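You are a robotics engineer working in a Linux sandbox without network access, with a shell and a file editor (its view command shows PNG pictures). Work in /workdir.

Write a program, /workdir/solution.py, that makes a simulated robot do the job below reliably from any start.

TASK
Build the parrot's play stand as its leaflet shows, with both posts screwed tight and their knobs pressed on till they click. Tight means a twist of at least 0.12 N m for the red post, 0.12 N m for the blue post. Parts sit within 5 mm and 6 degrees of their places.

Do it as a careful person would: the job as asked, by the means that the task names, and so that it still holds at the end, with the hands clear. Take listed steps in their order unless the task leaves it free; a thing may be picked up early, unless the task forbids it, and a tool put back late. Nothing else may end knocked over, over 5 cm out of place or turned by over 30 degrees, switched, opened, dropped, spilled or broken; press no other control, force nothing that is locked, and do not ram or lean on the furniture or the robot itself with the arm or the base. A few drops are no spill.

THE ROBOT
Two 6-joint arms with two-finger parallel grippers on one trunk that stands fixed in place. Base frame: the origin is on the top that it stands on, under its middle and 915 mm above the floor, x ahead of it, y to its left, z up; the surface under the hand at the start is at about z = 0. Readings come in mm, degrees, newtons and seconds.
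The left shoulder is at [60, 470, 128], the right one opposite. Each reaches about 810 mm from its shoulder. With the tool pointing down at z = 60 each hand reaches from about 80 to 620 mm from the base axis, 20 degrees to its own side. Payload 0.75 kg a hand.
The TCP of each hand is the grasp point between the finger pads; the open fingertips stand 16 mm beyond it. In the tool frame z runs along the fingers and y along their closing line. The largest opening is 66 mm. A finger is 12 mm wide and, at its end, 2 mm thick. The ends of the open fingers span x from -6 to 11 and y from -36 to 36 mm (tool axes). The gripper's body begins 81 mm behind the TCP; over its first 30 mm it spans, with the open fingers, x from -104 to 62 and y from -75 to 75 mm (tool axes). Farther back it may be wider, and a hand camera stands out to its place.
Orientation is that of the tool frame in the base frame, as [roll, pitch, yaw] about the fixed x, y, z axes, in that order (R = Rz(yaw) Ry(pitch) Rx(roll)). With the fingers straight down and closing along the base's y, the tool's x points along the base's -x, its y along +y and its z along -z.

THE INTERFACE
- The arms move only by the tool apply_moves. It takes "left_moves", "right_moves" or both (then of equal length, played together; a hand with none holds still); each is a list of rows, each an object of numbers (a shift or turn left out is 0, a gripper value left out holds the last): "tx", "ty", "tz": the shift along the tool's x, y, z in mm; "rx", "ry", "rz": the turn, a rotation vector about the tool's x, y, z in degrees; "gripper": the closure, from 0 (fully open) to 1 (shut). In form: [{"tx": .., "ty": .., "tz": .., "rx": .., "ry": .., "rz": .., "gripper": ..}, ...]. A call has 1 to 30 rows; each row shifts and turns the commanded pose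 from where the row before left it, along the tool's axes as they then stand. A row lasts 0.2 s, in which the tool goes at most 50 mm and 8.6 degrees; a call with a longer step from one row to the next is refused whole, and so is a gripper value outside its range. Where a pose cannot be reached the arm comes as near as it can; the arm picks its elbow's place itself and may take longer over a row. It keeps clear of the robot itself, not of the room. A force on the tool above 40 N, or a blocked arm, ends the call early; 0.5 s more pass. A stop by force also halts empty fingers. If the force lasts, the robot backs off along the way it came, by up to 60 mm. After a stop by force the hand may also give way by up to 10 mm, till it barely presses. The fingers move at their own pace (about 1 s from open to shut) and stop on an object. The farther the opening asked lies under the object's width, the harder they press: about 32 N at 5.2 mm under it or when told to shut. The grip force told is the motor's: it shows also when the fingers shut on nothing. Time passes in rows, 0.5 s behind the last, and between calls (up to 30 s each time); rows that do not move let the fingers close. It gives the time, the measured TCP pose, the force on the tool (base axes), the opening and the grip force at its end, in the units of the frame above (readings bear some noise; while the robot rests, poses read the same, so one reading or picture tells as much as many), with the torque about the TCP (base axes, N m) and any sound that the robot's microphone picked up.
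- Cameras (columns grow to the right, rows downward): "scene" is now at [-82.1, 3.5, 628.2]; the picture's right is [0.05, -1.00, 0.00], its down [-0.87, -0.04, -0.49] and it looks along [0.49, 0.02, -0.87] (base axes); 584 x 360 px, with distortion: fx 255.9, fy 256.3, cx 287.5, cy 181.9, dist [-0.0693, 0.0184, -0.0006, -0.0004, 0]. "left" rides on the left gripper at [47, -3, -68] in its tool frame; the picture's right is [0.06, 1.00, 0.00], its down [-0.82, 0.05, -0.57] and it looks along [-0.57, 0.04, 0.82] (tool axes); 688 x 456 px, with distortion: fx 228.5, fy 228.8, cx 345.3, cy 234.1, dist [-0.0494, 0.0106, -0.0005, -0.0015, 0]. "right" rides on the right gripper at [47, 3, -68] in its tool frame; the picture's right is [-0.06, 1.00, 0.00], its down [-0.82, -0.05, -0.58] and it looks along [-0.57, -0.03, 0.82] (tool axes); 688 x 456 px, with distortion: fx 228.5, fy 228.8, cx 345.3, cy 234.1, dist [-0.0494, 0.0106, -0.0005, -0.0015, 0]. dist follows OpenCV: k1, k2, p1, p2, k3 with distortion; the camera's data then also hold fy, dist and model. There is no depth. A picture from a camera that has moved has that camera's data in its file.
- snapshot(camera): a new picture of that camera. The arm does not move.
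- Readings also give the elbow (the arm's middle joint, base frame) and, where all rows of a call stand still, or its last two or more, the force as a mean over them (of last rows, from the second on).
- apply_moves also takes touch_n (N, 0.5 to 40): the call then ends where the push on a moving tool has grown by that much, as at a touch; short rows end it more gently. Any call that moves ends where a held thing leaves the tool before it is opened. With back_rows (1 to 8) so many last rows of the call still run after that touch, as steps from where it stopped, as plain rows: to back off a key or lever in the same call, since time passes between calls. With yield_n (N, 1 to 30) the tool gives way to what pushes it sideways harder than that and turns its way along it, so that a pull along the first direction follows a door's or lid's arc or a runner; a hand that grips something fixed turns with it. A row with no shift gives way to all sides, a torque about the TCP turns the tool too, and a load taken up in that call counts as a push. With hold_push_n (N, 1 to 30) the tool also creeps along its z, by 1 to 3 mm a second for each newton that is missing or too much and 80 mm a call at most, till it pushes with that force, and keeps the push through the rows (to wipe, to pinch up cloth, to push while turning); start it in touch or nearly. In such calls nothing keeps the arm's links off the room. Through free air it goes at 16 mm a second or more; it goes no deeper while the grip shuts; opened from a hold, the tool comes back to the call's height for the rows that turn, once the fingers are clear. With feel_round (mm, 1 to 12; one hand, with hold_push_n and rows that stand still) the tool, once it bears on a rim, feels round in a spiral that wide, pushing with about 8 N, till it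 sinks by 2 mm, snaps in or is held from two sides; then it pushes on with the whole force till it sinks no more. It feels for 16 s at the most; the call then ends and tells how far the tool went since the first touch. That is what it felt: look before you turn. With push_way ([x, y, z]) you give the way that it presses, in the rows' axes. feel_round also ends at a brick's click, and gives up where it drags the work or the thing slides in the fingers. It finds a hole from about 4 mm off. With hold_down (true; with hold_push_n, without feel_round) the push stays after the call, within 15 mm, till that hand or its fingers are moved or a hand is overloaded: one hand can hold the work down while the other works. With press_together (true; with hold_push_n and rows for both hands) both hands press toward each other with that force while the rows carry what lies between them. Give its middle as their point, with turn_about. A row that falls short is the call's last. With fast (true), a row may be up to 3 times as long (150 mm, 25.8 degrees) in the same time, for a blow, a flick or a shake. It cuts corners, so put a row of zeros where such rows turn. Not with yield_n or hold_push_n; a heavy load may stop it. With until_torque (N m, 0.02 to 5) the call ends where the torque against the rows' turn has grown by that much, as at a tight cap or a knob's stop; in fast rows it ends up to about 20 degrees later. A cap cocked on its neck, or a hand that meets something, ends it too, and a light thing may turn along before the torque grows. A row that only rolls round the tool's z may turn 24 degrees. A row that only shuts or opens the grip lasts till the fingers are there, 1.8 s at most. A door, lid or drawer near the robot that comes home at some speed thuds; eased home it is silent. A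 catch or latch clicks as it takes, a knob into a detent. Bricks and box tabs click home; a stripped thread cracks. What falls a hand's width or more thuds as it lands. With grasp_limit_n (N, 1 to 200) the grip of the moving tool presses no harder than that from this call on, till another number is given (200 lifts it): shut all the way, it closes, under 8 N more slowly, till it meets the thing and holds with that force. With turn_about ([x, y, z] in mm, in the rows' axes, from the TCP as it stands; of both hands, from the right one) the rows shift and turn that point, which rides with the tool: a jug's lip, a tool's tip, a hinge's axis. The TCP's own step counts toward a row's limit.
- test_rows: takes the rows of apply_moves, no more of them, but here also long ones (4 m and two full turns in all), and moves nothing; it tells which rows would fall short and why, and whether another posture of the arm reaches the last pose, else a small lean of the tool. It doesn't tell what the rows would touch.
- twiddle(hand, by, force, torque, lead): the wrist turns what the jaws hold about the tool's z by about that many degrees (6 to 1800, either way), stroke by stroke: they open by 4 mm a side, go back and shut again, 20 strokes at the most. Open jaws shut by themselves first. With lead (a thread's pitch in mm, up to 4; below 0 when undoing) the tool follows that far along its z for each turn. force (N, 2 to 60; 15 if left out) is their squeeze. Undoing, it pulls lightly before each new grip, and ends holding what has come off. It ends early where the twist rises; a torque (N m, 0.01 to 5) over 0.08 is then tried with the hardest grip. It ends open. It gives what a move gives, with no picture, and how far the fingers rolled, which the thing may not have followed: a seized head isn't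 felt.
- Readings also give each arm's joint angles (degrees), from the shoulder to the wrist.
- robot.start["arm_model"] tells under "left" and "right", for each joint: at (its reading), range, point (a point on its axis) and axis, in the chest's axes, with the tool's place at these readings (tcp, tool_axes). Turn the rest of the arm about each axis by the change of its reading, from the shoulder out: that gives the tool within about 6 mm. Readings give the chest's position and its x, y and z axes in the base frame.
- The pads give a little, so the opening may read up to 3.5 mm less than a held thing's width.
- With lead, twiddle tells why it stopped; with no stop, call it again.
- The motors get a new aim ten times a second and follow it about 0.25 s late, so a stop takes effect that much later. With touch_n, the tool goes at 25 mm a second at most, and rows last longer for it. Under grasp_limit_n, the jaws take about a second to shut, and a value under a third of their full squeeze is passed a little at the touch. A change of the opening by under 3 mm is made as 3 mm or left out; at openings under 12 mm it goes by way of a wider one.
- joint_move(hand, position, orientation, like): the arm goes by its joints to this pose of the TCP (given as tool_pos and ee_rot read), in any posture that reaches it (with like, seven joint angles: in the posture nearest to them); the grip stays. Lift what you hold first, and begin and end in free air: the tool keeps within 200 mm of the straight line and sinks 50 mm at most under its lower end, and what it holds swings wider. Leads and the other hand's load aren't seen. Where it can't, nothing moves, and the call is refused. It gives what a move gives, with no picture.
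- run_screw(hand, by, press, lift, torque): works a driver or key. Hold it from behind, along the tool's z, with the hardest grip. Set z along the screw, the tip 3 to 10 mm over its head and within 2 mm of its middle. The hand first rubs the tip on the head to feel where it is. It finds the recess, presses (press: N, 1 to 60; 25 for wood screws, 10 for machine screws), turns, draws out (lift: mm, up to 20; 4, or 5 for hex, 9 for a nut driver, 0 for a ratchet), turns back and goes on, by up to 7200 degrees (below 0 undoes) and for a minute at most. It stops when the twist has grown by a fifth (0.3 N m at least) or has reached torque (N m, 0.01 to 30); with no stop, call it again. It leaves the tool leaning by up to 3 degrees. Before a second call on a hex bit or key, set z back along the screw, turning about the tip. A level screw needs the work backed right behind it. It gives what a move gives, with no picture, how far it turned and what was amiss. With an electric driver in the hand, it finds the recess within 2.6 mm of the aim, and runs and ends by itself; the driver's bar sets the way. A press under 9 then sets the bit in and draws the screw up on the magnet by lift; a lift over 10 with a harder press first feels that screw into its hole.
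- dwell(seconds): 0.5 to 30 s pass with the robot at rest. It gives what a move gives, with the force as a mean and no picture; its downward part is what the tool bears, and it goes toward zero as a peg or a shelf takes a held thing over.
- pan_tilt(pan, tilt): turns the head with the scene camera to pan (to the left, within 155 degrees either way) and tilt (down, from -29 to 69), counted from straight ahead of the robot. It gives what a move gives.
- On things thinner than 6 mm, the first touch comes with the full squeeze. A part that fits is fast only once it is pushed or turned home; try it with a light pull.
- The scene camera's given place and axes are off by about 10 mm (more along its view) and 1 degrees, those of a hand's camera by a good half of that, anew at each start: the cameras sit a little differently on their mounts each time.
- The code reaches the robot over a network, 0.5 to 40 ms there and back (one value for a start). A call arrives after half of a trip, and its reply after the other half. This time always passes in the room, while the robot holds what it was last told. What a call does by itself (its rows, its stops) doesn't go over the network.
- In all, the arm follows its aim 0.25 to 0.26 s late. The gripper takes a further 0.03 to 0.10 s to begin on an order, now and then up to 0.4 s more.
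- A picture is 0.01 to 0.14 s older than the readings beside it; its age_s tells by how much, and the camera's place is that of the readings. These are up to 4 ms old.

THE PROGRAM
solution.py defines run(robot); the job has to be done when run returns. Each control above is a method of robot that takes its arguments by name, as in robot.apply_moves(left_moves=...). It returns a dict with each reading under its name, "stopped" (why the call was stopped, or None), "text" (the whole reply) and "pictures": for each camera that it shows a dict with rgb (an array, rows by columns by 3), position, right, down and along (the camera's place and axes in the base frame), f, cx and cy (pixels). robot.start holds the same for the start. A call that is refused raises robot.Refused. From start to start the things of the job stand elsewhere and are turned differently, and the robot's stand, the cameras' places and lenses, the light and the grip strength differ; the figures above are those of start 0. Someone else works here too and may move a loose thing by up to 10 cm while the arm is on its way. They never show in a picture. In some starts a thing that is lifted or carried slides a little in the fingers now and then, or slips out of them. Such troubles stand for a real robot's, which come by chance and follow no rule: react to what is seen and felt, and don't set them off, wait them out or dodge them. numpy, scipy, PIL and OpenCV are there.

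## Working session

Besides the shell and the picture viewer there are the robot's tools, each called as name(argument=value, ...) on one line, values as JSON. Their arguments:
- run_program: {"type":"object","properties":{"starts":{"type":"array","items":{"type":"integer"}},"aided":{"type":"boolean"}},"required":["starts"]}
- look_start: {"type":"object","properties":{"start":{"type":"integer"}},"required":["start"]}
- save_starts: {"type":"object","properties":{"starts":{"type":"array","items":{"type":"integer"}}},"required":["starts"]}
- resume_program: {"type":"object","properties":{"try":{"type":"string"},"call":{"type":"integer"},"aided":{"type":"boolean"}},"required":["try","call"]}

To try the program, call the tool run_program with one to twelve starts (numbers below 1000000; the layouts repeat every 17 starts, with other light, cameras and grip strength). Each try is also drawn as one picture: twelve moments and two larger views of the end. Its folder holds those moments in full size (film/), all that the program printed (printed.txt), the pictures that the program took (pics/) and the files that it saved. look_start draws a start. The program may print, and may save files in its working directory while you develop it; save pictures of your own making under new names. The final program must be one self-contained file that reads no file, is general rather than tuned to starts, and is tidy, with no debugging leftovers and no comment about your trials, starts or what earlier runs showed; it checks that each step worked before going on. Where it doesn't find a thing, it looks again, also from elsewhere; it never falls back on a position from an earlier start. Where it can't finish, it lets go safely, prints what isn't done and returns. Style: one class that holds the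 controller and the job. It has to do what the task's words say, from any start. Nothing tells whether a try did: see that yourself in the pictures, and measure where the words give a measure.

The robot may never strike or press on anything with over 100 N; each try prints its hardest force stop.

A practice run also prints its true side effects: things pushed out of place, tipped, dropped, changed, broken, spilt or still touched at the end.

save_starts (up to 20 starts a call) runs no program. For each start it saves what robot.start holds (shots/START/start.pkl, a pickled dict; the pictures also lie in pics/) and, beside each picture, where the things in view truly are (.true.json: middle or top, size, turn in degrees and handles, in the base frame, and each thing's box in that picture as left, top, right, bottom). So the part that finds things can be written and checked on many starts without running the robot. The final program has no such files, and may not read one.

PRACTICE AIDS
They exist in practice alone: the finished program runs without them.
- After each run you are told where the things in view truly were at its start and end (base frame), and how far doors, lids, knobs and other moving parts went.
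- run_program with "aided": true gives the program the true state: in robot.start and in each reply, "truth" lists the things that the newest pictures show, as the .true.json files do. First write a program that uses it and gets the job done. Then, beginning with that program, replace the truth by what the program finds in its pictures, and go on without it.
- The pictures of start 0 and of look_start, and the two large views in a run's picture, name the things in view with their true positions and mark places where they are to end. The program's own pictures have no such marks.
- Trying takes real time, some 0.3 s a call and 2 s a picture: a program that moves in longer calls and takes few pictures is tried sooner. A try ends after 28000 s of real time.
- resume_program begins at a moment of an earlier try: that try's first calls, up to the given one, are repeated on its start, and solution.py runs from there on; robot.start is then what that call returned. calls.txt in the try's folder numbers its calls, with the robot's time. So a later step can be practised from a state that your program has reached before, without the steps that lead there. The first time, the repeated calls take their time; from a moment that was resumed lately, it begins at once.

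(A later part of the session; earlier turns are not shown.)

```bash
cd /workdir && cat src/a_geometry.py src/b_shapes.py src/c_parts.py
```

```text
"""Builds the parrot's play stand with two arms, steered by the hand cameras.

Lengths are in mm and angles in degrees.  A pose is a 4 x 4 matrix, in the robot's base frame unless said otherwise.
"""
from types import SimpleNamespace as Record

import cv2
import numpy as np
from scipy.linalg import block_diag
from scipy.spatial.transform import Rotation

X, Y, Z = np.eye(3)


# ---------------------------------------------------------------- poses (most of these also take stacks of them)

def length(v):
    return np.linalg.norm(v, axis=-1)


def unit(v):
    v = np.asarray(v, float)
    return v / np.maximum(length(v), 1e-9)[..., None]


def cross(a, b):
    return a[..., [1, 2, 0]] * b[..., [2, 0, 1]] - a[..., [2, 0, 1]] * b[..., [1, 2, 0]]


def turn(vector):
    """The rotation matrix of a rotation vector."""
    return cv2.Rodrigues(np.radians(np.asarray(vector, float)))[0]


def turn_of(matrix):
    """The rotation vector of a rotation matrix."""
    return Rotation.from_matrix(matrix[..., :3, :3]).as_rotvec(degrees=True)


def about(axis, angle):
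    """The pose that turns about axis 0, 1 or 2."""
    angle = np.radians(angle)
    i, j = (axis + 1) % 3, (axis + 2) % 3
    t = np.zeros(np.shape(angle) + (4, 4))
    t[..., axis, axis] = t[..., 3, 3] = 1
    t[..., i, i] = t[..., j, j] = np.cos(angle)
    t[..., j, i], t[..., i, j] = np.sin(angle), -np.sin(angle)
    return t


def pose(place=(0, 0, 0), axes=None):
    t = np.tile(np.eye(4), np.shape(place)[:-1] + (1, 1))
    t[..., :3, 3] = place
    if axes is not None:
        t[..., :3, :3] = axes
    return t


def flat(x, y, z, yaw=0.0):
    return pose((x, y, z)) @ about(2, yaw)


def inverse(t):
    back = np.swapaxes(t[..., :3, :3], -1, -2)
    return pose(-(back @ t[..., :3, 3:])[..., 0], back)


def apply(t, points):
    return np.asarray(points, float) @ np.swapaxes(t[..., :3, :3], -1, -2) + (t[..., None, :3, 3] if t.ndim > 2 else t[:3, 3])


def shifted(t, shift):
    return pose(shift) @ t


def nudged(t, step):
    """The pose shifted by step[:3] and turned about its own origin by step[3:], in the outer axes."""
    return pose(t[:3, 3] + step[:3], turn(step[3:6]) @ t[:3, :3])


def gap(a, b):
    """The step with which nudged() takes pose a to pose b."""
    return np.r_[b[:3, 3] - a[:3, 3], turn_of(b[:3, :3] @ a[:3, :3].T)]


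def between(a, b, count):
    """So many evenly spaced poses after a, up to b."""
    step = gap(a, b)
    return np.array([nudged(a, step * (i + 1) / count) for i in range(count)])


def yaw_of(t):
    return np.degrees(np.arctan2(t[1, 0], t[0, 0]))


def wrap(angle, period=360.0):
    return (angle + period / 2) % period - period / 2


def angle_between(a, b):
    return np.degrees(np.arccos(np.clip((unit(a) * unit(b)).sum(-1), -1, 1)))


def align(a, b):
    """The smallest rotation that takes direction a to direction b."""
    return turn(unit(np.cross(a, b)) * angle_between(a, b))


def twists(points, axes):
    """How turns of one degree about these axes shift and turn whatever lies at the origin: a column for each."""
    axes = np.radians(axes)
    return np.vstack([cross(np.broadcast_to(points, axes.shape), axes).T, axes.T])


# ---------------------------------------------------------------- shapes
# A shape lists what of a thing can be seen (edges, rods, a ball), the room it takes up (solids), and the paint to
# look for when searching for it (probes).  An edge is a set of points, each with its tangent and the normals of the
# two faces that meet there; a painted edge lies within one face.

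HUES = ('wood', 'red', 'blue', 'green', 'yellow', 'orange', 'dark', 'steel', 'finger')
STEP = 3.0


def edge(points, tangents, first, second, hue, painted=False, step=STEP):
    rows = np.zeros((len(points), 15))
    rows[:, 0:3], rows[:, 3:6], rows[:, 6:9], rows[:, 9:12] = points, tangents, first, second
    rows[:, 12:] = HUES.index(hue), step, painted
    return rows


def spread(a, b, step=STEP):
    a, b = np.asarray(a, float), np.asarray(b, float)
    count = max(2, round(length(b - a) / step))
    return a + np.outer((np.arange(count) + 1) / (count + 1), b - a)


def line(a, b, first, second, hue, painted=False, step=STEP):
    return edge(spread(a, b, step), unit(np.subtract(b, a)), first, second, hue, painted, step)


def spokes(count, axis=Z):
    """So many directions all round an axis."""
    u = unit(cross(axis, Y if abs(axis[1]) < 0.9 else X))
    angles = np.linspace(0, 2 * np.pi, count, endpoint=False)
    return np.outer(np.cos(angles), u) + np.outer(np.sin(angles), cross(axis, u))


def circle(centre, axis, radius, hue, painted=False, side=1, step=2.5, bevel=(0, 0)):
    """A rim whose flat face looks along axis; side is -1 where the thing lies outside the circle."""
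    out = spokes(max(12, round(6.3 * radius / step)), axis)
    return edge(centre + radius * out, cross(axis, out), unit(axis + bevel[0] * side * out),
                unit(side * out + bevel[1] * axis), hue, painted, step)


def outline(corners, normal, hue, painted=False, step=STEP):
    """The edges of a flat face whose corners run anticlockwise about its normal."""
    corners = np.asarray(corners, float)
    return np.vstack([line(a, b, normal, unit(cross(b - a, normal)), hue, painted, step)
                      for a, b in zip(corners, np.roll(corners, -1, 0))])


def prism(corners, rise, hue, step=STEP):
    """The edges of a face (corners anticlockwise about rise) that is drawn out by rise."""
    corners, up = np.asarray(corners, float), unit(rise)
    rows = [outline(corners + rise, up, hue, step=step), outline(corners[::-1], -up, hue, step=step)]
    for a, b, c in zip(np.roll(corners, 1, 0), corners, np.roll(corners, -1, 0)):
        if cross(b - a, c - b) @ up > 0:
            rows.append(line(b, b + rise, unit(cross(b - a, up)), unit(cross(c - b, up)), hue, step=step))
    return np.vstack(rows)


def rectangle(x0, x1, y0, y1, z):
    return [(x0, y0, z), (x1, y0, z), (x1, y1, z), (x0, y1, z)]


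def rod(a, b, radius, hue):
    points = spread(a, b)
    rows = np.zeros((len(points), 9))
    rows[:, 0:3], rows[:, 3:6], rows[:, 6:] = points, unit(np.subtract(b, a)), (radius, HUES.index(hue), STEP)
    return rows


def box(x0, x1, y0, y1, z0, z1, round_about=None):
    """A solid: a box, or the cylinder in it about the given axis (0, 1 or 2)."""
    low, high = np.array([x0, y0, z0], float), np.array([x1, y1, z1], float)
    return Record(middle=(low + high) / 2, half=(high - low) / 2, axis=round_about)


def drum(radius, z0, z1, x=0.0, y=0.0):
    return box(x - radius, x + radius, y - radius, y + radius, z0, z1, 2)


def lattice(xs, ys, zs):
    return np.stack(np.meshgrid(xs, ys, zs, indexing='ij'), -1).reshape(-1, 3).astype(float)


def beads(solid, most=8.0):
    """Spheres (x, y, z, radius) that fill a solid."""
    radius = min(most, solid.half.min())
    reach = solid.half - radius
    points = lattice(*[np.linspace(-r, r, int(np.ceil(2 * r / max(1.5 * radius, 9))) + 1) for r in reach])
    if solid.axis is not None:
        across = np.arange(3) != solid.axis
        points[:, across] /= np.maximum(length(points[:, across]) / max(reach[across][0], 1e-6), 1)[:, None]
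    return np.c_[points + solid.middle, np.full(len(points), radius)]


def moved_spheres(t, spheres):
    centres = apply(t, spheres[:, :3])
    return np.concatenate([centres, np.broadcast_to(spheres[:, 3:], centres.shape[:-1] + (1,))], -1)


def sphere_gaps(spheres, others):
    """The distance from each sphere to the nearest of the others."""
    squares = (spheres[..., :3] ** 2).sum(-1)[..., None] + (others[:, :3] ** 2).sum(-1) - 2 * spheres[..., :3] @ others[:, :3].T
    return (np.sqrt(np.maximum(squares, 0)) - spheres[..., 3:] - others[:, 3]).min(-1)


def shape(edges=(), rods=(), ball=None, solids=(), probes=(), period=0, rest=0.0):
    """period is the turn about z after which it looks the same (0: any), rest the height of its origin on a top."""
    corners = np.array([solid.middle + sign * solid.half for solid in solids for sign in (-1, 1)] or [np.zeros(3)])
    middle, half = (corners.max(0) + corners.min(0)) / 2, np.ptp(corners, axis=0) / 2
    return Record(edges=np.vstack([np.zeros((0, 15)), *edges]), rods=np.vstack([np.zeros((0, 9)), *rods]), ball=ball,
                  solids=solids, beads=np.vstack([np.zeros((0, 4)), *map(beads, solids)]), middle=middle, half=half,
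                  radius=length(half) + 2, probes=probes, period=period, rest=rest)


def contour(form, eye):
    """The points of a shape that can show as an edge from eye: rows of point, tangent, outward way, hue, spacing."""
    e = form.edges
    sight = unit(eye - e[:, 0:3])
    first, second = (sight * e[:, 6:9]).sum(1), (sight * e[:, 9:12]).sum(1)
    painted = e[:, 14] > 0
    out = np.where(painted[:, None], e[:, 9:12], e[:, 6:9] + e[:, 9:12])
    rows = [np.c_[e[:, 0:6], out, e[:, 12:14]][np.where(painted, first > 0.15, first * second < 0)]]
    r = form.rods
    across = eye - r[:, 0:3]
    across -= (across * r[:, 3:6]).sum(1, keepdims=True) * r[:, 3:6]
    cos = r[:, 6] / np.maximum(length(across), 1e-6)
    r, across, cos = r[cos < 0.9], unit(across[cos < 0.9]), cos[cos < 0.9, None]
    for sign in (1, -1):
        out = cos * across + sign * np.sqrt(1 - cos ** 2) * cross(r[:, 3:6], across)
        rows.append(np.c_[r[:, 0:3] + r[:, 6:7] * out, r[:, 3:6], out, r[:, 7:9]])
    if form.ball:
        middle, radius, hue = form.ball
        way = unit(eye - middle)
        cos = min(radius / length(eye - middle), 0.9)
        rim = circle(middle + radius * cos * way, way, radius * np.sqrt(1 - cos ** 2), hue, step=2.0)
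        rows.append(np.c_[rim[:, 0:6], rim[:, 9:14]][rim[:, 2] > 1.0])
    return np.vstack(rows)


def hides(solid, eye, points, margins):
    """Which of the points lie behind the solid, grown by their margins, as seen from eye."""
    start, way, half = eye - solid.middle, points - eye, np.maximum(solid.half + margins[:, None], 0.1)
    way = np.where(np.abs(way) < 1e-9, 1e-9, way)
    a, b = (-half - start) / way, (half - start) / way
    enter, leave = np.minimum(a, b), np.maximum(a, b)
    if solid.axis is not None:
        i, j = [k for k in range(3) if k != solid.axis]
        square = way[:, i] ** 2 + way[:, j] ** 2
        middle = -(start[i] * way[:, i] + start[j] * way[:, j]) / square
        chord = middle ** 2 - (start[i] ** 2 + start[j] ** 2 - half[:, i] ** 2) / square
        root = np.sqrt(np.maximum(chord, 0))
        enter[:, i], leave[:, i] = middle - root, np.where(chord > 0, middle + root, -1)
    enter, leave = enter.max(1), leave.min(1)
    return (enter < leave) & (enter < 1 - (2.0 + 2 * np.maximum(margins, 0)) / length(way)) & (leave > 0)


def behind_spheres(spheres, eye, points):
    """For each of the points, whether any sphere (x, y, z, radius) stands between it and eye."""
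    centres = spheres[:, :3] - eye
    along = unit(points - eye) @ centres.T
    return (((centres ** 2).sum(1) - along ** 2 < spheres[:, 3] ** 2) & (along > 0)
            & (along < length(points - eye)[:, None])).any(1)


def distance_to(solid, points):
    """The distance of the points from the solid, below zero inside it."""
    d = np.abs(points - solid.middle)
    if solid.axis is None:
        d = d - solid.half
    else:
        i, j = [k for k in range(3) if k != solid.axis]
        d = np.stack([np.hypot(d[..., i], d[..., j]) - solid.half[i], d[..., solid.axis] - solid.half[solid.axis]], -1)
    return length(np.maximum(d, 0)) + np.minimum(d.max(-1), 0)


# ---------------------------------------------------------------- the kit

TRAY_FLOOR, TRAY_RIM, BASE_TOP = 5.0, 13.0, 26.0
POST_X, POST_Y, STUD, SHOULDER, POST_LENGTH = 108.0, 72.0, 14.0, 174.0, 205.0
SLOT_X, SLOT_Y, SLOT_DEPTH = 45.0, -30.0, 15.0
CUP_X, CUP_Y = 100.0, -55.0
STAIRS = [(-52.5 + 35 * k, 50.0 + 28 * k) for k in range(4)]  # middle and top of each step of a ladder side
NOTCH_DEPTH, PEG = 12.0, 4.4
BOTH = (-1, 1)


def base_shape():
    edges = [prism(rectangle(-140, 140, -110, 110, 0), BASE_TOP * Z, 'wood', 5.0)]
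    probes = [(lattice((-125, -65, -20, 20, 65, 125), (-98, -5, 25), [BASE_TOP]), 'wood', 1.0),
              (spokes(24) * [190, 160, 0] + BASE_TOP * Z, 'wood', -0.3)]
    for sign, hue in zip(BOTH, ('red', 'blue')):
        disc = np.array([sign * POST_X, POST_Y, BASE_TOP])
        edges += [circle(disc, Z, 28.7, hue, True),
                  outline(rectangle(sign * SLOT_X - 4.35, sign * SLOT_X + 4.35, SLOT_Y - 70.4, SLOT_Y + 70.4, BASE_TOP),
                          Z, 'dark', True)]
        probes += [(disc + 21 * spokes(8), hue, 1.0), (disc + 37 * spokes(8), hue, -0.5)]
    return shape(edges, solids=[box(-140, 140, -110, 110, 0, BASE_TOP),
                                *[drum(29, BASE_TOP, BASE_TOP + 8.5, sign * CUP_X, CUP_Y) for sign in BOTH]],
                 probes=probes, period=360)


def post_shape(hue):
    """The origin is the tip of the threaded stud."""
    heights = np.linspace(35, 165, 6)
    return shape([circle(SHOULDER * Z, Z, 11, hue), circle(STUD * Z, -Z, 11, hue), circle(POST_LENGTH * Z, Z, 5, 'wood')],
                 [rod((STUD + 8) * Z, SHOULDER * Z, 11, hue), rod(SHOULDER * Z, (POST_LENGTH - 1) * Z, 5, 'wood')],
                 solids=[drum(3, 0, STUD), drum(11, STUD, SHOULDER), drum(5, SHOULDER, POST_LENGTH)],
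                 probes=[(lattice((-4, 4), (-4, 4), heights), hue, 1.0), (lattice((-14, 14), (-14, 14), heights), hue, -0.4),
                         (lattice([0], [0], (0, 200)), hue, -0.3)], rest=3.0)


def ring_shape(hue):
    edges = [circle(13.7 * Z, Z, 12, hue, side=-1)]
    for top, way in ((16, Z), (0, -Z)):
        edges += [circle(top * Z - 2.3 * way, way, 24, hue, bevel=(1, 0)), circle(top * Z, way, 21.7, hue, bevel=(0, 1))]
    return shape(edges, [rod(2 * Z, 14 * Z, 24, hue)], solids=[drum(6, 0.5, 15.5, *17.5 * way[:2]) for way in spokes(12)],
                 probes=[(18 * spokes(12) + 14 * Z, hue, 1.0), (35 * spokes(12) + 9 * Z, hue, -0.7)])


def knob_shape(hue):
    return shape(ball=(11.9 * Z, 15.7, hue), solids=[drum(14.5, 6.5, 17.5), drum(10.5, 0, 23.5)],
                 probes=[(9 * spokes(8) + 12 * Z, hue, 1.0), (25 * spokes(12) + 12 * Z, hue, -2.0)])


def perch_shape():
    ends = [(sign * POST_X - 12, sign * POST_X + 12) for sign in BOTH]
    along = np.linspace(-114, 114, 14)
    return shape([*[prism(rectangle(*end, -12, 12, 0), 18 * Z, 'wood') for end in ends],
                  *[circle(np.array([sign * POST_X, 0, 18]), Z, 5.5, 'dark', True, step=2) for sign in BOTH]],
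                 [rod((-96, 0, 9), (96, 0, 9), 9, 'wood')],
                 solids=[box(-96, 96, -9, 9, 0, 18, 0), *[box(*end, -12, 12, 0, 18) for end in ends]],
                 probes=[(lattice(along, (-4, 4), [10]), 'wood', 1.0), (lattice(along, (-19, 19), [10]), 'wood', -1.0),
                         (lattice((-130, 130), [0], [10]), 'wood', -0.3)], period=180)


def side_shape():
    """A ladder side stands across x, with its tall end toward +y."""
    corners, solids, inside, outside = [(-70, 0), (70, 0)], [], [], [(0, -80, 25), (0, 80, 25), (0, 80, 105)]
    for middle, top in STAIRS[::-1]:
        floor = top - NOTCH_DEPTH
        corners += [(middle + 17.5, top), (middle + 5.1, top), (middle + 5.1, floor), (middle - 5.1, floor),
                    (middle - 5.1, top), (middle - 17.5, top)]
        solids += [box(-4, 4, middle - 17.5, middle + 17.5, 0, floor), box(-4, 4, middle - 17.5, middle - 5.1, floor - 5, top),
                   box(-4, 4, middle + 5.1, middle + 17.5, floor - 5, top)]
        inside += [(0, middle + shift, height) for shift in (-11, 11) for height in (15, top - 5)]
        outside += [(0, middle - 5, top + 15), (-12, middle, 0), (12, middle, 0)]
    edges = prism([(-4, y, z) for y, z in corners], 8 * X, 'orange')
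    return shape([edges[(edges[:, 2] > 12) | (np.abs(edges[:, 1]) > 45)]], solids=solids, period=360,
                 probes=[(np.array(inside, float), 'orange', 1.0), (np.array(outside, float), 'orange', -0.8)])


def rung_shape():
    """The origin is the middle of the rung, which lies along x."""
    along = np.linspace(-35, 35, 6)
    return shape([circle(sign * end * X, sign * X, radius, 'wood', step=2) for sign in BOTH for end, radius in ((39, 7.5), (55, PEG))],
                 [rod(-39 * X, 39 * X, 7.5, 'wood'), *[rod(sign * 39 * X, sign * 55 * X, PEG, 'wood') for sign in BOTH]],
                 solids=[box(-39, 39, -7.5, 7.5, -7.5, 7.5, 0), box(-55, 55, -PEG, PEG, -PEG, PEG, 0)],
                 probes=[(lattice(along, (-3, 3), [0]), 'wood', 0.75), (lattice((-49, 49), [0], [0]), 'wood', 0.25),
                         (lattice(along, (-15, 15), [0]), 'wood', -1.0), (lattice((-64, 64), [0], [0]), 'wood', -0.5)],
                 period=180, rest=7.3)


def cup_shape():
    return shape([circle(35 * Z, Z, 27.5, 'steel', True)], solids=[drum(22, 0, 18), drum(26, 18, 34)],
                 probes=[(27.5 * way[None] + 35 * Z, 'rim %d' % (k % 12), 1 / 24) for k, way in enumerate(spokes(24))])


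def finger_shape(opening):
    """The edges of the fingers that their own camera sees, in the tool's frame."""
    lines = (((7, 0, 16), (-2.4, 0, 15.9), (0, -1, 0.3)), ((-2.4, 0, 15.9), (-28.86, 7.25, -55), (-0.3, -1, 0)),
             ((7.84, 2.43, 14), (15.29, 19.91, -25), (1, 1, 0)))
    return shape([line((a + opening / 2 * Y) * [1, sign, 1], (b + opening / 2 * Y) * [1, sign, 1], (0.3, 0, -1),
                       np.multiply(out, [1, sign, 1]), 'finger', True, 2.0) for a, b, out in lines for sign in BOTH])


def kit():
    """The shape of each thing by its name, in the order in which they are best searched for."""
    return {'base': base_shape(), 'red post': post_shape('red'), 'blue post': post_shape('blue'),
            'red knob': knob_shape('red'), 'blue knob': knob_shape('blue'),
            'yellow ring': ring_shape('yellow'), 'green ring': ring_shape('green'), 'perch': perch_shape(),
            **{f'side {k}': side_shape() for k in (1, 2)}, **{f'rung {k}': rung_shape() for k in (1, 2, 3, 4)},
            **{f'cup {k}': cup_shape() for k in (1, 2)}}
```

```bash
cd /workdir && cat src/d_vision.py src/e_arm.py
```

```text
# ---------------------------------------------------------------- pictures

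# Hue angle (from, to) and saturation (from, to) of each paint in the plane of log(R/G) and log(G/B).
PAINTS = {'wood': (42, 88, 0.1, 0.66), 'red': (-16, 11, 0.45, 9), 'blue': (-142, -98, 0.3, 9),
          'green': (112, 158, 0.28, 9), 'yellow': (69, 100, 0.47, 9), 'orange': (20, 54, 0.5, 9)}


def ramp(value, middle, width):
    return np.clip((value - middle) / width + 0.5, 0, 1)


def camera_pose(data):
    return pose(data['position'], Rotation.from_matrix(np.array([data['right'], data['down'], data['along']]).T).as_matrix())


def develop(data):
    """A picture with its lens, its camera's pose as read, and its colours set against the white."""
    rgb = np.asarray(data['rgb'], np.float32)
    soft = cv2.GaussianBlur(rgb, (0, 0), 0.7)
    log = np.log(soft + 10)
    a, b = log[..., 0] - log[..., 1], log[..., 1] - log[..., 2]
    pale = (soft.min(2) > 100) & (soft.max(2) < 252)
    white = np.zeros(2)
    for reach in (0.2, 0.12, 0.08):
        near = pale & (np.hypot(a - white[0], b - white[1]) < reach)
        if near.sum() > 1500:
            white = np.array([np.median(a[near]), np.median(b[near])])
    a, b = a - white[0], b - white[1]
    return Record(rgb=soft, light=log.mean(2), hue=np.degrees(np.arctan2(b, a)), strength=np.hypot(a, b),
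                  focal=np.array([data['f'], data.get('fy', data['f'])]), centre=np.array([data['cx'], data['cy']]),
                  lens=np.array(data.get('dist', np.zeros(5)), float), size=np.array(rgb.shape[1::-1]),
                  pose=camera_pose(data), free=np.ones(rgb.shape[:2], np.uint8), maps={})


def paint_map(picture, hue):
    """How much each pixel looks like that paint, from 0 to 1."""
    if hue not in picture.maps:
        a0, a1, s0, s1 = PAINTS[hue]
        picture.maps[hue] = (ramp(picture.hue, a0, 10) * ramp(picture.hue, a1, -10) * ramp(picture.strength, s0, 0.5 * s0)
                             * ramp(picture.strength, s1, -0.2) * ramp(picture.rgb.max(2), 45, 25)).astype(np.float32)
    return picture.maps[hue]


def project(picture, points):
    """The pixels of points in the camera's frame; what lies behind the camera comes out far off."""
    k1, k2, p1, p2, k3 = picture.lens
    depth = np.maximum(points[..., 2], 1e-3)
    x, y = np.clip(points[..., 0] / depth, -3, 3), np.clip(points[..., 1] / depth, -3, 3)
    r2 = x * x + y * y
    radial = 1 + np.minimum(r2, 4) * (k1 + np.minimum(r2, 4) * (k2 + np.minimum(r2, 4) * k3))
    return np.stack([x * radial + 2 * p1 * x * y + p2 * (r2 + 2 * x * x),
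                     y * radial + p1 * (r2 + 2 * y * y) + 2 * p2 * x * y], -1) * picture.focal + picture.centre


def pixels_of(picture, points):
    return project(picture, apply(inverse(picture.pose), points))


def sample(image, pixels):
    pixels = pixels.astype(np.float32)
    return cv2.remap(image, pixels[..., 0], pixels[..., 1], cv2.INTER_LINEAR, borderMode=cv2.BORDER_REPLICATE)


def in_view(picture, pixels, border=4):
    inside = ((pixels > border) & (pixels < picture.size - 1 - border)).all(-1)
    index = np.clip(np.rint(pixels), 0, picture.size - 1).astype(int)
    return inside & (picture.free[index[..., 1], index[..., 0]] > 0)


def blank_fingers(picture, mount, opening):
    """Marks the pixels that the camera's own fingers cover."""
    corners = np.array([(-38, 9.8, -80), (-2.4, 0, 16), (8, 0, 17), (8, 2.5, 15), (17, 23, -33), (20, 60, -37), (20, 120, -50)])
    covered = np.zeros_like(picture.free)
    for sign in BOTH:
        pixels = project(picture, apply(inverse(mount), (corners + opening / 2 * Y) * [1, sign, 1]))
        pixels = np.vstack([pixels, picture.centre + [sign * 900, 500], [pixels[0, 0], picture.centre[1] + 500]])
        cv2.fillPoly(covered, [np.rint(pixels).astype(np.int32)], 1)
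    picture.free[cv2.dilate(covered, np.ones((7, 7))) > 0] = 0


def visible_marks(picture, scene, spheres):
    """The contour points of the things in scene, a list of (shape, pose), that nothing hides."""
    eye = picture.pose[:3, 3]
    rows = []
    for owner, (form, place) in enumerate(scene):
        c = contour(form, apply(inverse(place), eye))
        rows.append(np.c_[apply(place, c[:, 0:3]), c[:, 3:6] @ place[:3, :3].T, c[:, 6:9] @ place[:3, :3].T, c[:, 9:],
                          np.full(len(c), owner)])
    rows = np.vstack(rows)
    rows = rows[((rows[:, :3] - eye) @ picture.pose[:3, 2] > 12) & in_view(picture, pixels_of(picture, rows[:, :3]))]
    hidden = behind_spheres(spheres, eye, rows[:, :3])
    for owner, (form, place) in enumerate(scene):
        middle = apply(place, form.middle) - eye
        near = np.flatnonzero(~hidden & (length(cross(unit(rows[:, :3] - eye), middle)) < form.radius))
        back = inverse(place)
        for solid in form.solids if len(near) else ():
            hidden[near] |= hides(solid, apply(back, eye), apply(back, rows[near, :3]), np.where(rows[near, 11] == owner, -0.7, 0.6))
    rows = rows[~hidden]
    points = rows[:, :3]
    pixels = pixels_of(picture, points)
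    slopes = np.stack([(pixels_of(picture, points + 0.1 * axis) - pixels) / 0.1 for axis in (X, Y, Z)], 2)
    along, outward = (slopes @ rows[:, 3:6, None])[..., 0], (slopes @ rows[:, 6:9, None])[..., 0]
    normals = unit(along)[:, ::-1] * [1, -1]
    normals *= np.sign((outward * normals).sum(1, keepdims=True))
    return Record(points=points, pixels=pixels, normals=normals, slopes=(normals[:, :, None] * slopes).sum(1),
                  hues=rows[:, 9].astype(int), owners=rows[:, 11].astype(int),
                  weights=np.minimum(length(along) * rows[:, 10] / 2.5, 1.0))


def find_edges(picture, marks, reaches):
    """Searches across each mark, as far as its reach, for its edge: the offset in pixels and whether there was one."""
    offsets = np.arange(-np.ceil(reaches.max()) - 3, np.ceil(reaches.max()) + 3.1, 0.5)
    grid = marks.pixels[:, None] + offsets[:, None] * marks.normals[:, None]
    along = marks.normals[:, None, ::-1] * [1, -1]
    colours = (sample(picture.rgb, grid) + sample(picture.rgb, grid + along) + sample(picture.rgb, grid - along)) / 3
    slope = np.zeros(grid.shape[:2])
    slope[:, 1:-1] = length(colours[:, 2:] - colours[:, :-2])
    fits = np.zeros(grid.shape[:2])
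    for index in np.unique(marks.hues):
        rows, hue = marks.hues == index, HUES[index]
        values = sample(paint_map(picture, hue) if hue in PAINTS else picture.light, grid[rows])
        inner, outer = np.roll(values, 4, 1), np.roll(values, -4, 1)
        if hue in PAINTS:
            fits[rows] = inner * (1 - 0.7 * outer) * np.minimum(slope[rows] / 14, 1) * ramp(slope[rows], 40, 200)
        elif hue == 'steel':
            fits[rows] = np.minimum(slope[rows] / 60, 1)
        else:
            fits[rows] = np.minimum((outer - inner) / (1.2 if hue == 'dark' else 1.0), 1)
    peak = (slope >= np.roll(slope, 1, 1)) & (slope > np.roll(slope, -1, 1)) & (np.abs(offsets) <= reaches[:, None])
    fits *= peak & (fits > 0.1) & in_view(picture, grid, 2)
    best = np.argmax(fits * np.exp(-(offsets / reaches[:, None]) ** 2), 1)
    rows = np.arange(len(best))
    found = fits[rows, best] > 0
    best = np.clip(best, 1, len(offsets) - 2)
    left, middle, right = slope[rows, best - 1], slope[rows, best], slope[rows, best + 1]
    fine = np.clip(0.5 * (left - right) / np.minimum(left - 2 * middle + right, -1e-6), -0.5, 0.5)
    return offsets[best] + 0.5 * fine, found


def top_view(picture, hue, xs, ys, height):
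    """What shows at each spot of a level: a paint, or for 'rim k' an edge across the k-th of twelve directions."""
    pixels = pixels_of(picture, lattice(xs, ys, [height])).reshape(len(xs), len(ys), 2)
    seen = in_view(picture, pixels)
    if hue in PAINTS:
        return sample(paint_map(picture, hue), pixels) * seen
    down, right = np.gradient(cv2.GaussianBlur(sample(picture.light, pixels), (0, 0), 0.6), xs[1] - xs[0])
    way = spokes(24)[int(hue.split()[1])]
    across, along = np.abs(down * way[0] + right * way[1]), np.abs(down * way[1] - right * way[0])
    return cv2.dilate(np.clip((across - 1.5 * along) / 0.04, 0, 1).astype(np.float32), np.ones((2, 2))) * seen


def likely_places(picture, form, floor, low, high, cell):
    """Where between the corners low and high a shape may stand on a floor: (score up to 1, pose), best first."""
    rim = int(max(np.abs(points[:, :2]).max() for points, _, _ in form.probes) * 1.5 / cell) + 1
    xs, ys = [np.arange(a - rim * cell, b + rim * cell, cell) for a, b in zip(low, high)]
    size = np.array([len(xs), len(ys)]) - 2 * rim
    best, best_yaw, views = np.full(size, -9.0), np.zeros(size), {}
    for yaw in np.arange(0, max(form.period, 1), 4.0):
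        score = np.zeros(size, np.float32)
        for points, hue, weight in form.probes:
            for x, y, z in apply(flat(0, 0, floor + form.rest, yaw), points):
                if (hue, z) not in views:
                    views[hue, z] = top_view(picture, hue, xs, ys, z).astype(np.float32)
                i, j = rim + round(x / cell), rim + round(y / cell)
                score += np.float32(weight / len(points)) * views[hue, z][i:i + size[0], j:j + size[1]]
        best_yaw[score > best] = yaw
        best = np.maximum(best, score)
    best = best / sum(max(weight, 0) for _, _, weight in form.probes)
    smooth = cv2.GaussianBlur(best, (0, 0), 0.8)
    span = 2 * int(15 / cell) + 1
    peaks = np.argwhere((smooth >= cv2.dilate(smooth, np.ones((span, span)))) & (best > 0.2))
    return sorted(((best[i, j], flat(xs[i + rim], ys[j + rim], floor + form.rest, best_yaw[i, j])) for i, j in peaks),
                  key=lambda found: -found[0])


# ---------------------------------------------------------------- the arms

HANDS = ('left', 'right')
SHOULDERS = {'left': np.array([60.0, 470.0, 128.0]), 'right': np.array([60.0, -470.0, 128.0])}
MIRROR = {'left': np.array([-1, 1, 1, -1, 1, -1]), 'right': np.ones(6)}
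UPPER_ARM, ELBOW_BEND, FOREARM, HAND = 305.94, 11.31, 300.0, 200.0
JOINT_LOW, JOINT_HIGH = np.array([-120, -95, 30, -165, -98, -168]), np.array([120, 64, 168, 165, 122, 168])
DOWN = about(1, 180.0)
OPEN = 66.0
LEVERS = np.array([8.0, 8.0, 6.5, 3.5, 4.0, 1.8])  # about how far each joint moves the gripper, per degree
# How far each joint trails its command: per N m that it bears, by friction, and by friction per N m.
TRAIL = np.array([[0, -0.155, -0.13, -0.3, -0.3, 0], [0.27, 0.15, 0.28, 0.12, 0.1, 0.24], [0, 0.07, 0.03, 0, 0, 0]]).T
TRAIL_SPREAD = np.array([[0, 0.03, 0.03, 0.15, 0.15, 0], [0.08, 0.1, 0.1, 0.04, 0.05, 0.08], [0, 0.01, 0.01, 0, 0, 0]]).T


def joints_of(reading, hand):
    return np.delete(np.array(reading[hand + '_joint angles'], float), 2) * MIRROR[hand]


def links(hand, q):
    """The tool's pose, and a point and the axis of each joint.  Joint angles are counted alike for both arms."""
    base = pose(SHOULDERS[hand]) @ about(2, q[..., 0])
    elbow = base @ about(1, q[..., 1] + ELBOW_BEND) @ pose(UPPER_ARM * Z) @ about(1, q[..., 2] - ELBOW_BEND)
    wrist = elbow @ pose(FOREARM * Z) @ about(2, q[..., 3])
    tool = wrist @ about(1, q[..., 4]) @ about(2, q[..., 5]) @ pose(HAND * Z)
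    return (tool, np.stack([t[..., :3, 3] for t in (base, base, elbow, wrist, wrist, wrist)], -2),
            np.stack([t[..., :3, k] for t, k in zip((base, base, elbow, wrist, wrist, tool), (2, 1, 1, 2, 1, 2))], -2))


def joints_for(hand, tool, near=np.zeros(6)):
    """The joint angles for a pose of the tool, with the forearm's roll nearest to that of near; NaN out of reach."""
    wrist = tool[..., :3, 3] - HAND * tool[..., :3, 2] - SHOULDERS[hand]
    out, up, span = length(wrist[..., :2]), wrist[..., 2], length(wrist)
    span = np.where((span > 60) & (span < UPPER_ARM + FOREARM), span, np.nan)
    upper = np.arctan2(out, up) - np.arccos((span ** 2 + UPPER_ARM ** 2 - FOREARM ** 2) / (2 * span * UPPER_ARM))
    fore = np.degrees(np.arctan2(out - UPPER_ARM * np.sin(upper), up - UPPER_ARM * np.cos(upper)))
    q1, q2 = np.degrees(np.arctan2(wrist[..., 1], wrist[..., 0])), np.degrees(upper) - ELBOW_BEND
    rest = about(1, -fore) @ about(2, -q1) @ tool
    q4, q5, q6 = np.degrees([np.arctan2(rest[..., 1, 2], rest[..., 0, 2]), np.arccos(np.clip(rest[..., 2, 2], -1, 1)),
                             np.arctan2(rest[..., 2, 1], -rest[..., 2, 0])])
    flip = np.abs(wrap(q4 - near[..., 3])) > 90
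    return np.stack([q1, q2, fore - q2, wrap(q4 + 180 * flip), np.where(flip, -q5, q5), wrap(q6 + 180 * flip)], -1)


def leeway(q):
    """How far the nearest joint is from the end of its useful range."""
    return np.nan_to_num(np.minimum(q - JOINT_LOW, JOINT_HIGH - q).min(-1), nan=-99)


def burdens(hand, q):
    """The torque of the arm's own weight on each joint, in N m."""
    tool, points, axes = links(hand, q)
    centres = np.array([points[1:3].mean(0), points[2:4].mean(0), apply(tool, (-10, 0, -120))])
    weights = np.array([[8, 7.5, 9]] * 2 + [[0, 7.5, 9]] + [[0, 0, 9]] * 3) / 1000
    return (cross(((centres - points[:, None]) * weights[..., None]).sum(1), -Z) * axes).sum(1)


# Spheres (x, y, z, radius) in the tool's frame: a shut finger, from its tip up, and the gripper's body.
FINGER = np.array([(2.7 + x * (11 - 0.34 * z - radius) + 0.03 * (z - 16), 1.2 - 0.1 * z + radius, z, radius)
                   for z, radius in ((14.3, 1.7), (8, 3), (0, 4.5), (-11, 6.5), (-25, 9), (-45, 12)) for x in BOTH]
                  + [(7 * x, 18, -68, 13) for x in BOTH])
GRIPPER = np.vstack([*[beads(solid, 17) for solid in (box(-19, 19, -80, 80, -106, -73), box(-42, 25, -20, 20, -138, -88),
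                                                       box(-40, 40, -40, 40, -175, -130))],
                     [(53, 0, -84, 11), (48, 0, -76, 9), (36, 0, -88, 7)],
                     [(x, y, z, 15) for x, z in ((-94, -111), (-76, -120), (-56, -124)) for y in (-18, 0, 18)]])
TIPS, FINGERS, LIMBS = 12, 2 * len(FINGER), 16  # how many of an arm's spheres, counted from the front or the back


def arm_spheres(hand, q, opening):
    """Spheres that fill the arm."""
    tool, points, _ = links(hand, q)
    fingers = ((FINGER + [0, opening / 2, 0, 0])[:, None] * [[1, 1, 1, 1], [1, -1, 1, 1]]).reshape(-1, 4)
    shares = np.linspace(0, 1, LIMBS // 2)[:, None]
    limbs = np.concatenate([points[..., k, None, :] * (1 - shares) + points[..., k + 1, None, :] * shares for k in (1, 2)], -2)
    return np.concatenate([moved_spheres(tool, np.vstack([fingers, GRIPPER])),
                           np.concatenate([limbs, np.full(limbs.shape[:-1] + (1,), 48.0)], -1)], -2)


# ---------------------------------------------------------------- where each part belongs, and ways to hold it

def seats():
    """Where each part belongs, in the frame of the base and in the order of the leaflet."""
    foot, shoulder = BASE_TOP - SLOT_DEPTH, BASE_TOP - STUD + SHOULDER
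    return {'red post': flat(-POST_X, POST_Y, BASE_TOP - STUD), 'blue post': flat(POST_X, POST_Y, BASE_TOP - STUD),
            'yellow ring': flat(-POST_X, POST_Y, BASE_TOP), 'green ring': flat(POST_X, POST_Y, BASE_TOP),
            'perch': flat(0, POST_Y, shoulder),
            'red knob': flat(-POST_X, POST_Y, shoulder + 18), 'blue knob': flat(POST_X, POST_Y, shoulder + 18),
            'side 1': flat(-SLOT_X, SLOT_Y, foot), 'side 2': flat(SLOT_X, SLOT_Y, foot),
            **{f'rung {k + 1}': flat(0, SLOT_Y + middle, foot + top - NOTCH_DEPTH + PEG) for k, (middle, top) in enumerate(STAIRS)},
            'cup 1': flat(-CUP_X, CUP_Y, BASE_TOP), 'cup 2': flat(CUP_X, CUP_Y, BASE_TOP)}


def hold_at(point, lean=0.0, yaw=0.0, depth=0.0, roll=0.0):
    """A tool pose whose pads close on the point, depth beyond the TCP; it leans with its camera's side down."""
    return pose(point) @ about(0, roll) @ about(2, yaw) @ about(1, -lean) @ DOWN @ pose((-2.5, 0, -depth))


def style(width, opening, turns, holds, rims, within, ends=(0, 0, 0), rest=0.0, back=35.0, squeeze=200):
    """How a part is handled.

    holds are pairs of a tool pose and a cost, and turns are those that leave the part as it was.  On its way down to
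    its seat the part has to pass rims at the given heights, with its ends (this point and the opposite one) aimed
    within so much; it comes to rest at a height of rest.
    """
    return Record(width=width, opening=opening, turns=turns, rims=rims, within=within, rest=rest, back=back, squeeze=squeeze,
                  ends=np.outer(BOTH, ends), holds=np.array([hold for hold, _ in holds]), costs=np.array([cost for _, cost in holds]))


ANY_YAW, EITHER_WAY = about(2, np.arange(0, 360, 15.0)), about(2, np.array([0.0, 180.0]))
STYLES = {
    'post': style(22, 50, ANY_YAW, [(hold_at(height * Z, lean, depth=2), abs(height - 52) / 12 + abs(lean - 56) / 40)
                                    for height in (52, 64, 76, 100) for lean in (56, 68, 80)], [STUD], [0.35], rest=5.7),
    'ring': style(48, OPEN, ANY_YAW, [(hold_at(9.5 * Z, 52, depth=10), 0)], [POST_LENGTH - STUD, SHOULDER - STUD], [3, 0.6]),
    'perch': style(18, 40, EITHER_WAY, [(hold_at((x, 0, 9), lean, 0, 9, roll), abs(x) / 30 + abs(lean) / 50 + abs(roll) / 25)
                                        for x in (0, -25, 25) for lean in (0, -20, 20, 35, 48) for roll in (0, -12, 12, -22, 22)],
                   [POST_LENGTH - SHOULDER], [0.6], POST_X * X),
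    'knob': style(31, 52, ANY_YAW, [(hold_at(12 * Z, lean, depth=8), abs(lean) / 20) for lean in (0, 10, 20)], [13], [0.5]),
    'side': style(8, 32, np.eye(4)[None], [(hold_at((0, y, z), lean, yaw), abs(y - 10) / 30 + abs(z - 72) / 40 + abs(lean) / 60)
                                           for y, z in ((17, 72), (17, 85), (0, 65), (0, 72), (-15, 55)) for yaw in (-90, 90)
                                           for lean in (0, -15, 15, -30, 30, 45)], [SLOT_DEPTH], [0.4], 70 * Y, back=60),
    'rung': style(15, 36, (EITHER_WAY[:, None] @ about(0, np.arange(-50, 51, 10.0))).reshape(-1, 4, 4),
                  [(hold_at((0, 0, 0), lean, depth=10), abs(lean) / 30) for lean in (0, -15, 15, 30)], [NOTCH_DEPTH + 2], [1.0], SLOT_X * X),
    'cup': style(55, OPEN, ANY_YAW, [(hold_at(33 * Z, lean, depth=2), abs(lean) / 30) for lean in (0, 15, 30, 45)], [8.5], [1.5])}
SCREW_HOLD = pose((SHOULDER - 14) * Z) @ DOWN
```

```bash
cd /workdir && cat src/f_belief.py
```

```text
# ---------------------------------------------------------------- the controller and the job

PLAY = np.array([1.0, 1.0, 1.0, 0.22, 0.22, 0.22])  # how far a tool may lie from where its arm's model puts it
MISFIT = np.array([0.12, 0.12, 0.12, 0.0012, 0.0012, 0.0012, 0.35])  # of a shape in one picture: mm, radians, pixels
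STEP_SCATTER = np.array([0.08, 0.12, 0.1, 0.06, 0.06, 0.06])  # by how much each joint misses a small step
WORK_AREA = np.array([[70.0, -630.0], [500.0, 450.0]])
SURVEY_SPOTS = {'left': [(250, 60), (240, 250)], 'right': [(260, -200), (340, -390)]}
TALLEST_PART = 215.0
SURROUNDINGS = [shape(solids=[solid]) for solid in (
    box(475, 600, -200, 200, 0, 100), box(505, 600, -640, 460, 0, 150), box(600, 660, -640, 460, 0, 330),
    box(410, 620, -800, -640, 0, 340), drum(60, 0, 40, 35), box(10, 62, -24, 24, 0, 480))]


class Trouble(Exception):
    """A step did not go as it should."""


class PlayStandBuilder:
    """Keeps a belief about the arms, cameras and parts, corrects it from pictures, and builds the stand.

    The belief is a tree of nodes, each with its pose in its parent's frame, and one covariance over all of them.
    """

    def __init__(self, robot):
        self.robot = robot
        self.reading = robot.start
        self.covariance = np.zeros((0, 0))
        self.nodes = []
        self.fixed = self.new_unknowns(np.zeros(6))
        self.arms = {hand: self.new_arm(hand) for hand in HANDS}
        self.cameras = {hand: arm.camera for hand, arm in self.arms.items()}
        self.cameras['scene'] = self.new_node(None, camera_pose(robot.start['pictures']['scene']), (9, 9, 11, 1, 1, 1))
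        self.things = {name: self.new_node(None, None, np.zeros(6), name=name, form=form, built=False, share=0.0, shown=0.0,
                                           kind=[word for word in name.split() if word in STYLES or word == 'base'][0])
                       for name, form in kit().items()}
        self.base = self.things['base']
        self.surveying, self.watching = True, False

    # ------------------------------------------------------------ belief

    def new_unknowns(self, spreads):
        count = len(self.covariance)
        self.covariance = np.pad(self.covariance, (0, len(spreads)))
        self.covariance[count:, count:] = np.diag(np.square(spreads))
        return np.arange(count, count + len(spreads))

    def new_node(self, parent, place, spreads, arm=None, **more):
        self.nodes.append(Record(parent=parent, place=place, at=self.new_unknowns(spreads), arm=arm, **more))
        return self.nodes[-1]

    def new_arm(self, hand):
        """An arm's unknowns: its stand, each joint's offset and sag, the play that is left, and the camera's mount."""
        q = joints_of(self.reading, hand)
        told = links(hand, q)[0]
        arm = Record(hand=hand, q=q, aim=told, aim_known=False, held=None, closure=0.0, opening=OPEN, errors=np.zeros(12),
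                     lead=np.zeros(6), trail=TRAIL.copy(), trail_covariance=TRAIL_SPREAD[:, None] ** 2 * np.eye(3),
                     at=self.new_unknowns([1.2, 1.2, 1.2, 2.2, 2.2, 2.5, 0, 0.12, 0.2, 0.5, 0.5, 0]),
                     mount=inverse(told) @ camera_pose(self.robot.start['pictures'][hand]))
        stand = self.new_node(None, pose(SHOULDERS[hand]), (2, 2, 2, 0.3, 0.3, 0))
        arm.tool = self.new_node(stand, np.eye(4), PLAY, arm)
        arm.camera = self.new_node(arm.tool, arm.mount, (6, 6, 6, 0.5, 0.5, 0.5))
        return arm

    def locate(self, node):
        """The pose of a node, and how each unknown would shift and turn it (as a twist about the origin)."""
        outer, slopes = self.locate(node.parent) if node.parent else (np.eye(4), np.zeros((6, len(self.covariance))))
        if node.arm:
            arm, load = node.arm, burdens(node.arm.hand, node.arm.q)
            outer = outer @ pose(-SHOULDERS[arm.hand])
            tool, points, axes = links(arm.hand, arm.q + arm.errors[:6] + arm.errors[6:] * load)
            joints = twists(apply(outer, points), axes @ outer[:3, :3].T)
            slopes[:, arm.at] = np.c_[joints, joints * load]
            outer = outer @ tool
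        place = outer @ node.place
        slopes[:3, node.at[:3]] = outer[:3, :3]
        slopes[:, node.at[3:]] = twists(place[:3, 3], outer[:3, :3].T)
        return place, slopes

    def where(self, node):
        return self.locate(node)[0]

    def known(self):
        return [thing for thing in self.things.values() if thing.place is not None]

    def put(self, thing, place, spreads, parent=None):
        """Starts the belief about a thing afresh; place and spreads are in the frame of its new parent."""
        thing.parent, thing.place = parent, place
        self.covariance[thing.at] = self.covariance[:, thing.at] = 0
        self.loosen(thing, spreads)

    def loosen(self, node, spreads):
        self.covariance[node.at, node.at] += np.square(spreads)

    def allow_slip(self, arm, amount):
        """Allows for the held thing having slid between the pads by about so much, or swung about them."""
        thing = arm.held
        ways = block_diag(np.eye(3), np.eye(3))
        ways[:3, 3:] = twists(6 * Z - thing.place[:3, 3], np.eye(3))[:3]
        ways *= amount * np.array([1, 0.3, 1, 0.5, 2, 0.5])
        self.covariance[np.ix_(thing.at, thing.at)] += ways @ ways.T

    def correct(self, change):
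        for node in self.nodes:
            if node.place is not None:
                node.place = nudged(node.place, change[node.at])
        for arm in self.arms.values():
            arm.errors = arm.errors + change[arm.at]

    def follow(self, arm, q):
        """Takes in new joint angles; the farther the tool went, the less is known of its play."""
        step = gap(links(arm.hand, arm.q)[0], links(arm.hand, q)[0])
        arm.q = q
        kept = np.exp(-(length(step[:3]) + 3 * length(step[3:])) / 250)
        arm.tool.place = nudged(np.eye(4), kept * gap(np.eye(4), arm.tool.place))
        self.covariance[arm.tool.at] *= kept
        self.covariance[:, arm.tool.at] *= kept
        self.loosen(arm.tool, PLAY * np.sqrt((1.08 if step.any() else 1.02) - kept ** 2))

    def note(self, reading):
        self.reading = reading
        for hand, arm in self.arms.items():
            self.follow(arm, joints_of(reading, hand))
            arm.opening = max(reading[hand + '_opening'], 0.0)
        return reading

    # ------------------------------------------------------------ seeing

    def study(self, camera, picture, things, spheres):
        """Corrects the belief so that the things lie on their edges in the picture.

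        Each thing is left with how many of its edge points showed and the share of them that matched.
        """
        change, trusted, count = np.zeros(len(self.covariance)), np.ones(len(things)), len(things)
        for rounds in range(12):
            picture.pose, eye_slopes = self.locate(camera)
            places, slopes = zip(*[self.locate(thing) for thing in things])
            marks = visible_marks(picture, [(thing.form, place) for thing, place in zip(things, places)], spheres)
            owned = (marks.owners == np.arange(count)[:, None]).astype(float)
            if not len(marks.points):
                shown = share = np.zeros(count)
                break
            middles = np.array([apply(place, thing.form.middle) for thing, place in zip(things, places)])
            moves = np.array(slopes) - eye_slopes
            moves[:, :3] += np.cross(moves[:, 3:], middles[:, :, None], axis=1)
            linked = moves.reshape(6 * count, -1) @ self.covariance
            expected = linked @ moves.reshape(6 * count, -1).T
            grain = np.maximum(0.4 * length(marks.slopes), 1.0)
            rates = np.c_[marks.slopes, cross(marks.points - middles[marks.owners], marks.slopes), grain]
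            own = expected.reshape(count, 6, count, 6)[np.arange(count), :, np.arange(count)]
            scatter = np.sqrt(np.abs(np.einsum('ni,nij,nj->n', rates[:, :6], own[marks.owners], rates[:, :6])))
            extra = np.minimum(3 * scatter, 45) * 0.6 ** rounds
            reaches = 2 * grain + extra
            offsets, found = find_edges(picture, marks, reaches)
            last = rounds > 0 and np.percentile(extra / grain, 95) < 1.2 or rounds == 11
            misses, so_far = -offsets, (moves @ change).ravel()
            for narrowing in (2, 3, 4, 5, 5):
                widths = np.maximum(reaches / narrowing, 0.6 * grain)
                weights = (found * marks.weights * trusted[marks.owners] / np.maximum(widths, 0.9 * grain) ** 2
                           / (1 + (misses / widths) ** 2) ** 1.5)
                firm = ((owned * weights) @ (rates[:, :, None] * rates[:, None]).reshape(-1, 49)).reshape(-1, 7, 7)
                pull = ((owned * weights * offsets) @ rates)[..., None]
                eased = np.linalg.solve(np.eye(7) + firm * MISFIT ** 2, np.concatenate([firm, pull], 2))
                firm = block_diag(*eased[:, :6, :6])
                gain = np.linalg.inv(np.eye(6 * count) + firm @ expected)
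                total = linked.T @ gain @ (firm @ so_far + eased[:, :6, 7].ravel())
                misses = ((moves @ (total - change))[marks.owners] * rates[:, :6]).sum(1) - offsets
                shown = owned @ marks.weights
                share = owned @ (marks.weights * found * (np.abs(misses) < 1.1 * grain)) / np.maximum(shown, 1)
                if last and narrowing == 4:
                    trusted = (share > 0.3) & (shown > 4)
            self.correct(total - change)
            change = total
            if last:
                self.covariance -= linked.T @ gain @ firm @ linked
                self.covariance = (self.covariance + self.covariance.T) / 2
                break
        picture.pose = self.where(camera)
        for k, thing in enumerate(things):
            thing.shown, thing.share = shown[k], share[k]

    def take_picture(self, name, data=None):
        """A picture with its camera's believed pose; that of a hand has its own fingers blanked out."""
        picture = develop(data or self.robot.snapshot(camera=name)['pictures'][name])
        if name in HANDS:
            arm = self.arms[name]
            if arm.opening > OPEN - 1 and np.trace(self.covariance[np.ix_(arm.camera.at, arm.camera.at)]) > 0.25:
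                fingers = Record(parent=arm.tool, place=np.eye(4), at=self.fixed, arm=None, form=finger_shape(OPEN))
                self.study(arm.camera, picture, [fingers], np.zeros((0, 4)))
            blank_fingers(picture, arm.camera.place, arm.opening)
        picture.pose = self.where(self.cameras[name])
        return picture

    def other_arms(self, name):
        return np.vstack([self.arm_spheres(arm) for hand, arm in self.arms.items() if hand != name])

    def look(self, name, picture=None):
        """Takes a picture and corrects the belief from it, with more doubt where it does not match at first."""
        picture = picture or self.take_picture(name)
        things, spheres, before, best = self.known(), self.other_arms(name), self.memory(), None
        for doubt in (0, 1, 3):
            self.recall(before)
            for arm in self.arms.values():
                self.loosen(arm.tool, doubt * PLAY * (arm.hand == name))
                if arm.held:
                    self.allow_slip(arm, doubt)
            self.loosen(self.base, doubt * np.array([1.5, 1.5, 0, 0, 0, 0.5]))
            self.study(self.cameras[name], picture, things, spheres)
            matches = [(thing.share, thing.shown) for thing in things]
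            score = sum(share * np.sqrt(shown) for share, shown in matches) / max(sum(np.sqrt(shown) for _, shown in matches), 1)
            main = min([thing.share for thing in things if thing.shown > 20 and (thing is self.base or self.holder(thing))], default=1)
            if best is None or score + main > best[0] + 0.06:
                best = (score + main, self.memory(), matches)
            if score > 0.6 and main > 0.6:
                break
        self.recall(best[1])
        for thing, (share, shown) in zip(things, best[2]):
            thing.share, thing.shown = share, shown
        picture.pose = self.where(self.cameras[name])
        return picture

    def holder(self, thing):
        return next((arm for arm in self.arms.values() if arm.held is thing), None)

    def pin(self, name, picture, thing, found):
        """Corrects the belief so that the thing shows about where a search of the picture has found it."""
        points = thing.form.middle + (0.6 * thing.form.radius * spokes(4) if thing.form.period else np.zeros((1, 3)))
        place, slopes = self.locate(thing)
        slopes = slopes - self.locate(self.cameras[name])[1]
        misses = (pixels_of(picture, apply(found, points)) - pixels_of(picture, apply(place, points))).ravel()
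        rates = np.vstack([(pixels_of(picture, point + np.eye(3)) - pixels_of(picture, point)).T
                           @ (slopes[:3] + np.cross(slopes[3:], point, axis=0)) for point in apply(place, points)])
        noise = (4 if thing is self.base else 2.5) ** 2 * np.eye(len(misses))
        gain = self.covariance @ rates.T @ np.linalg.inv(rates @ self.covariance @ rates.T + noise)
        self.covariance -= gain @ rates @ self.covariance
        self.correct(gain @ misses)
        picture.pose = self.where(self.cameras[name])

    def memory(self):
        return ([(node.parent, node.place) for node in self.nodes], [arm.errors for arm in self.arms.values()],
                self.covariance.copy())

    def recall(self, memory):
        for node, (parent, place) in zip(self.nodes, memory[0]):
            node.parent, node.place = parent, place
        for arm, errors in zip(self.arms.values(), memory[1]):
            arm.errors = errors
        self.covariance = memory[2].copy()

    def find(self, name, picture, thing, area=WORK_AREA, floor=TRAY_FLOOR, slack=0.5, afresh=True):
        """Searches a picture for a thing that stands on a floor within the area, and tells whether it was there.

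        Unless afresh, the thing is taken to be where it was and the camera to be off.
        """
        camera, before, best = self.cameras[name], self.memory(), (0.0, None)
        others = [other for other in self.known() if other is not thing]
        spheres = np.vstack([self.other_arms(name), *[moved_spheres(self.where(other), other.form.beads)
                                                       for other in others if other is not self.base]])
        places = [(score, place) for score, place in likely_places(picture, thing.form, floor, *area, 2.0)[:40]
                  if score > 0.45 and (not afresh or self.room(moved_spheres(place, thing.form.beads), others).min() > -4)]
        for score, place in places[:4]:
            if afresh:
                self.put(thing, place, (100, 100, slack, 0.3, 0.3, 30 if thing.form.period else 0))
            self.pin(name, picture, thing, place)
            self.study(camera, picture, [thing], spheres)
            self.report('  cand', thing.name, name, round(float(score), 2), place[:2, 3], round(thing.share, 2), round(thing.shown))
            if thing.share > 0.5 and thing.shown > 10 and score * thing.share > best[0]:
                best = (score * thing.share, self.memory())
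            self.recall(before)
            picture.pose = self.where(camera)
            if best[0] > 0.7:
                break
        if best[1]:
            self.recall(best[1])
            picture.pose = self.where(camera)
        return best[1] is not None

    def report(self, *words):
        print(*words)
```

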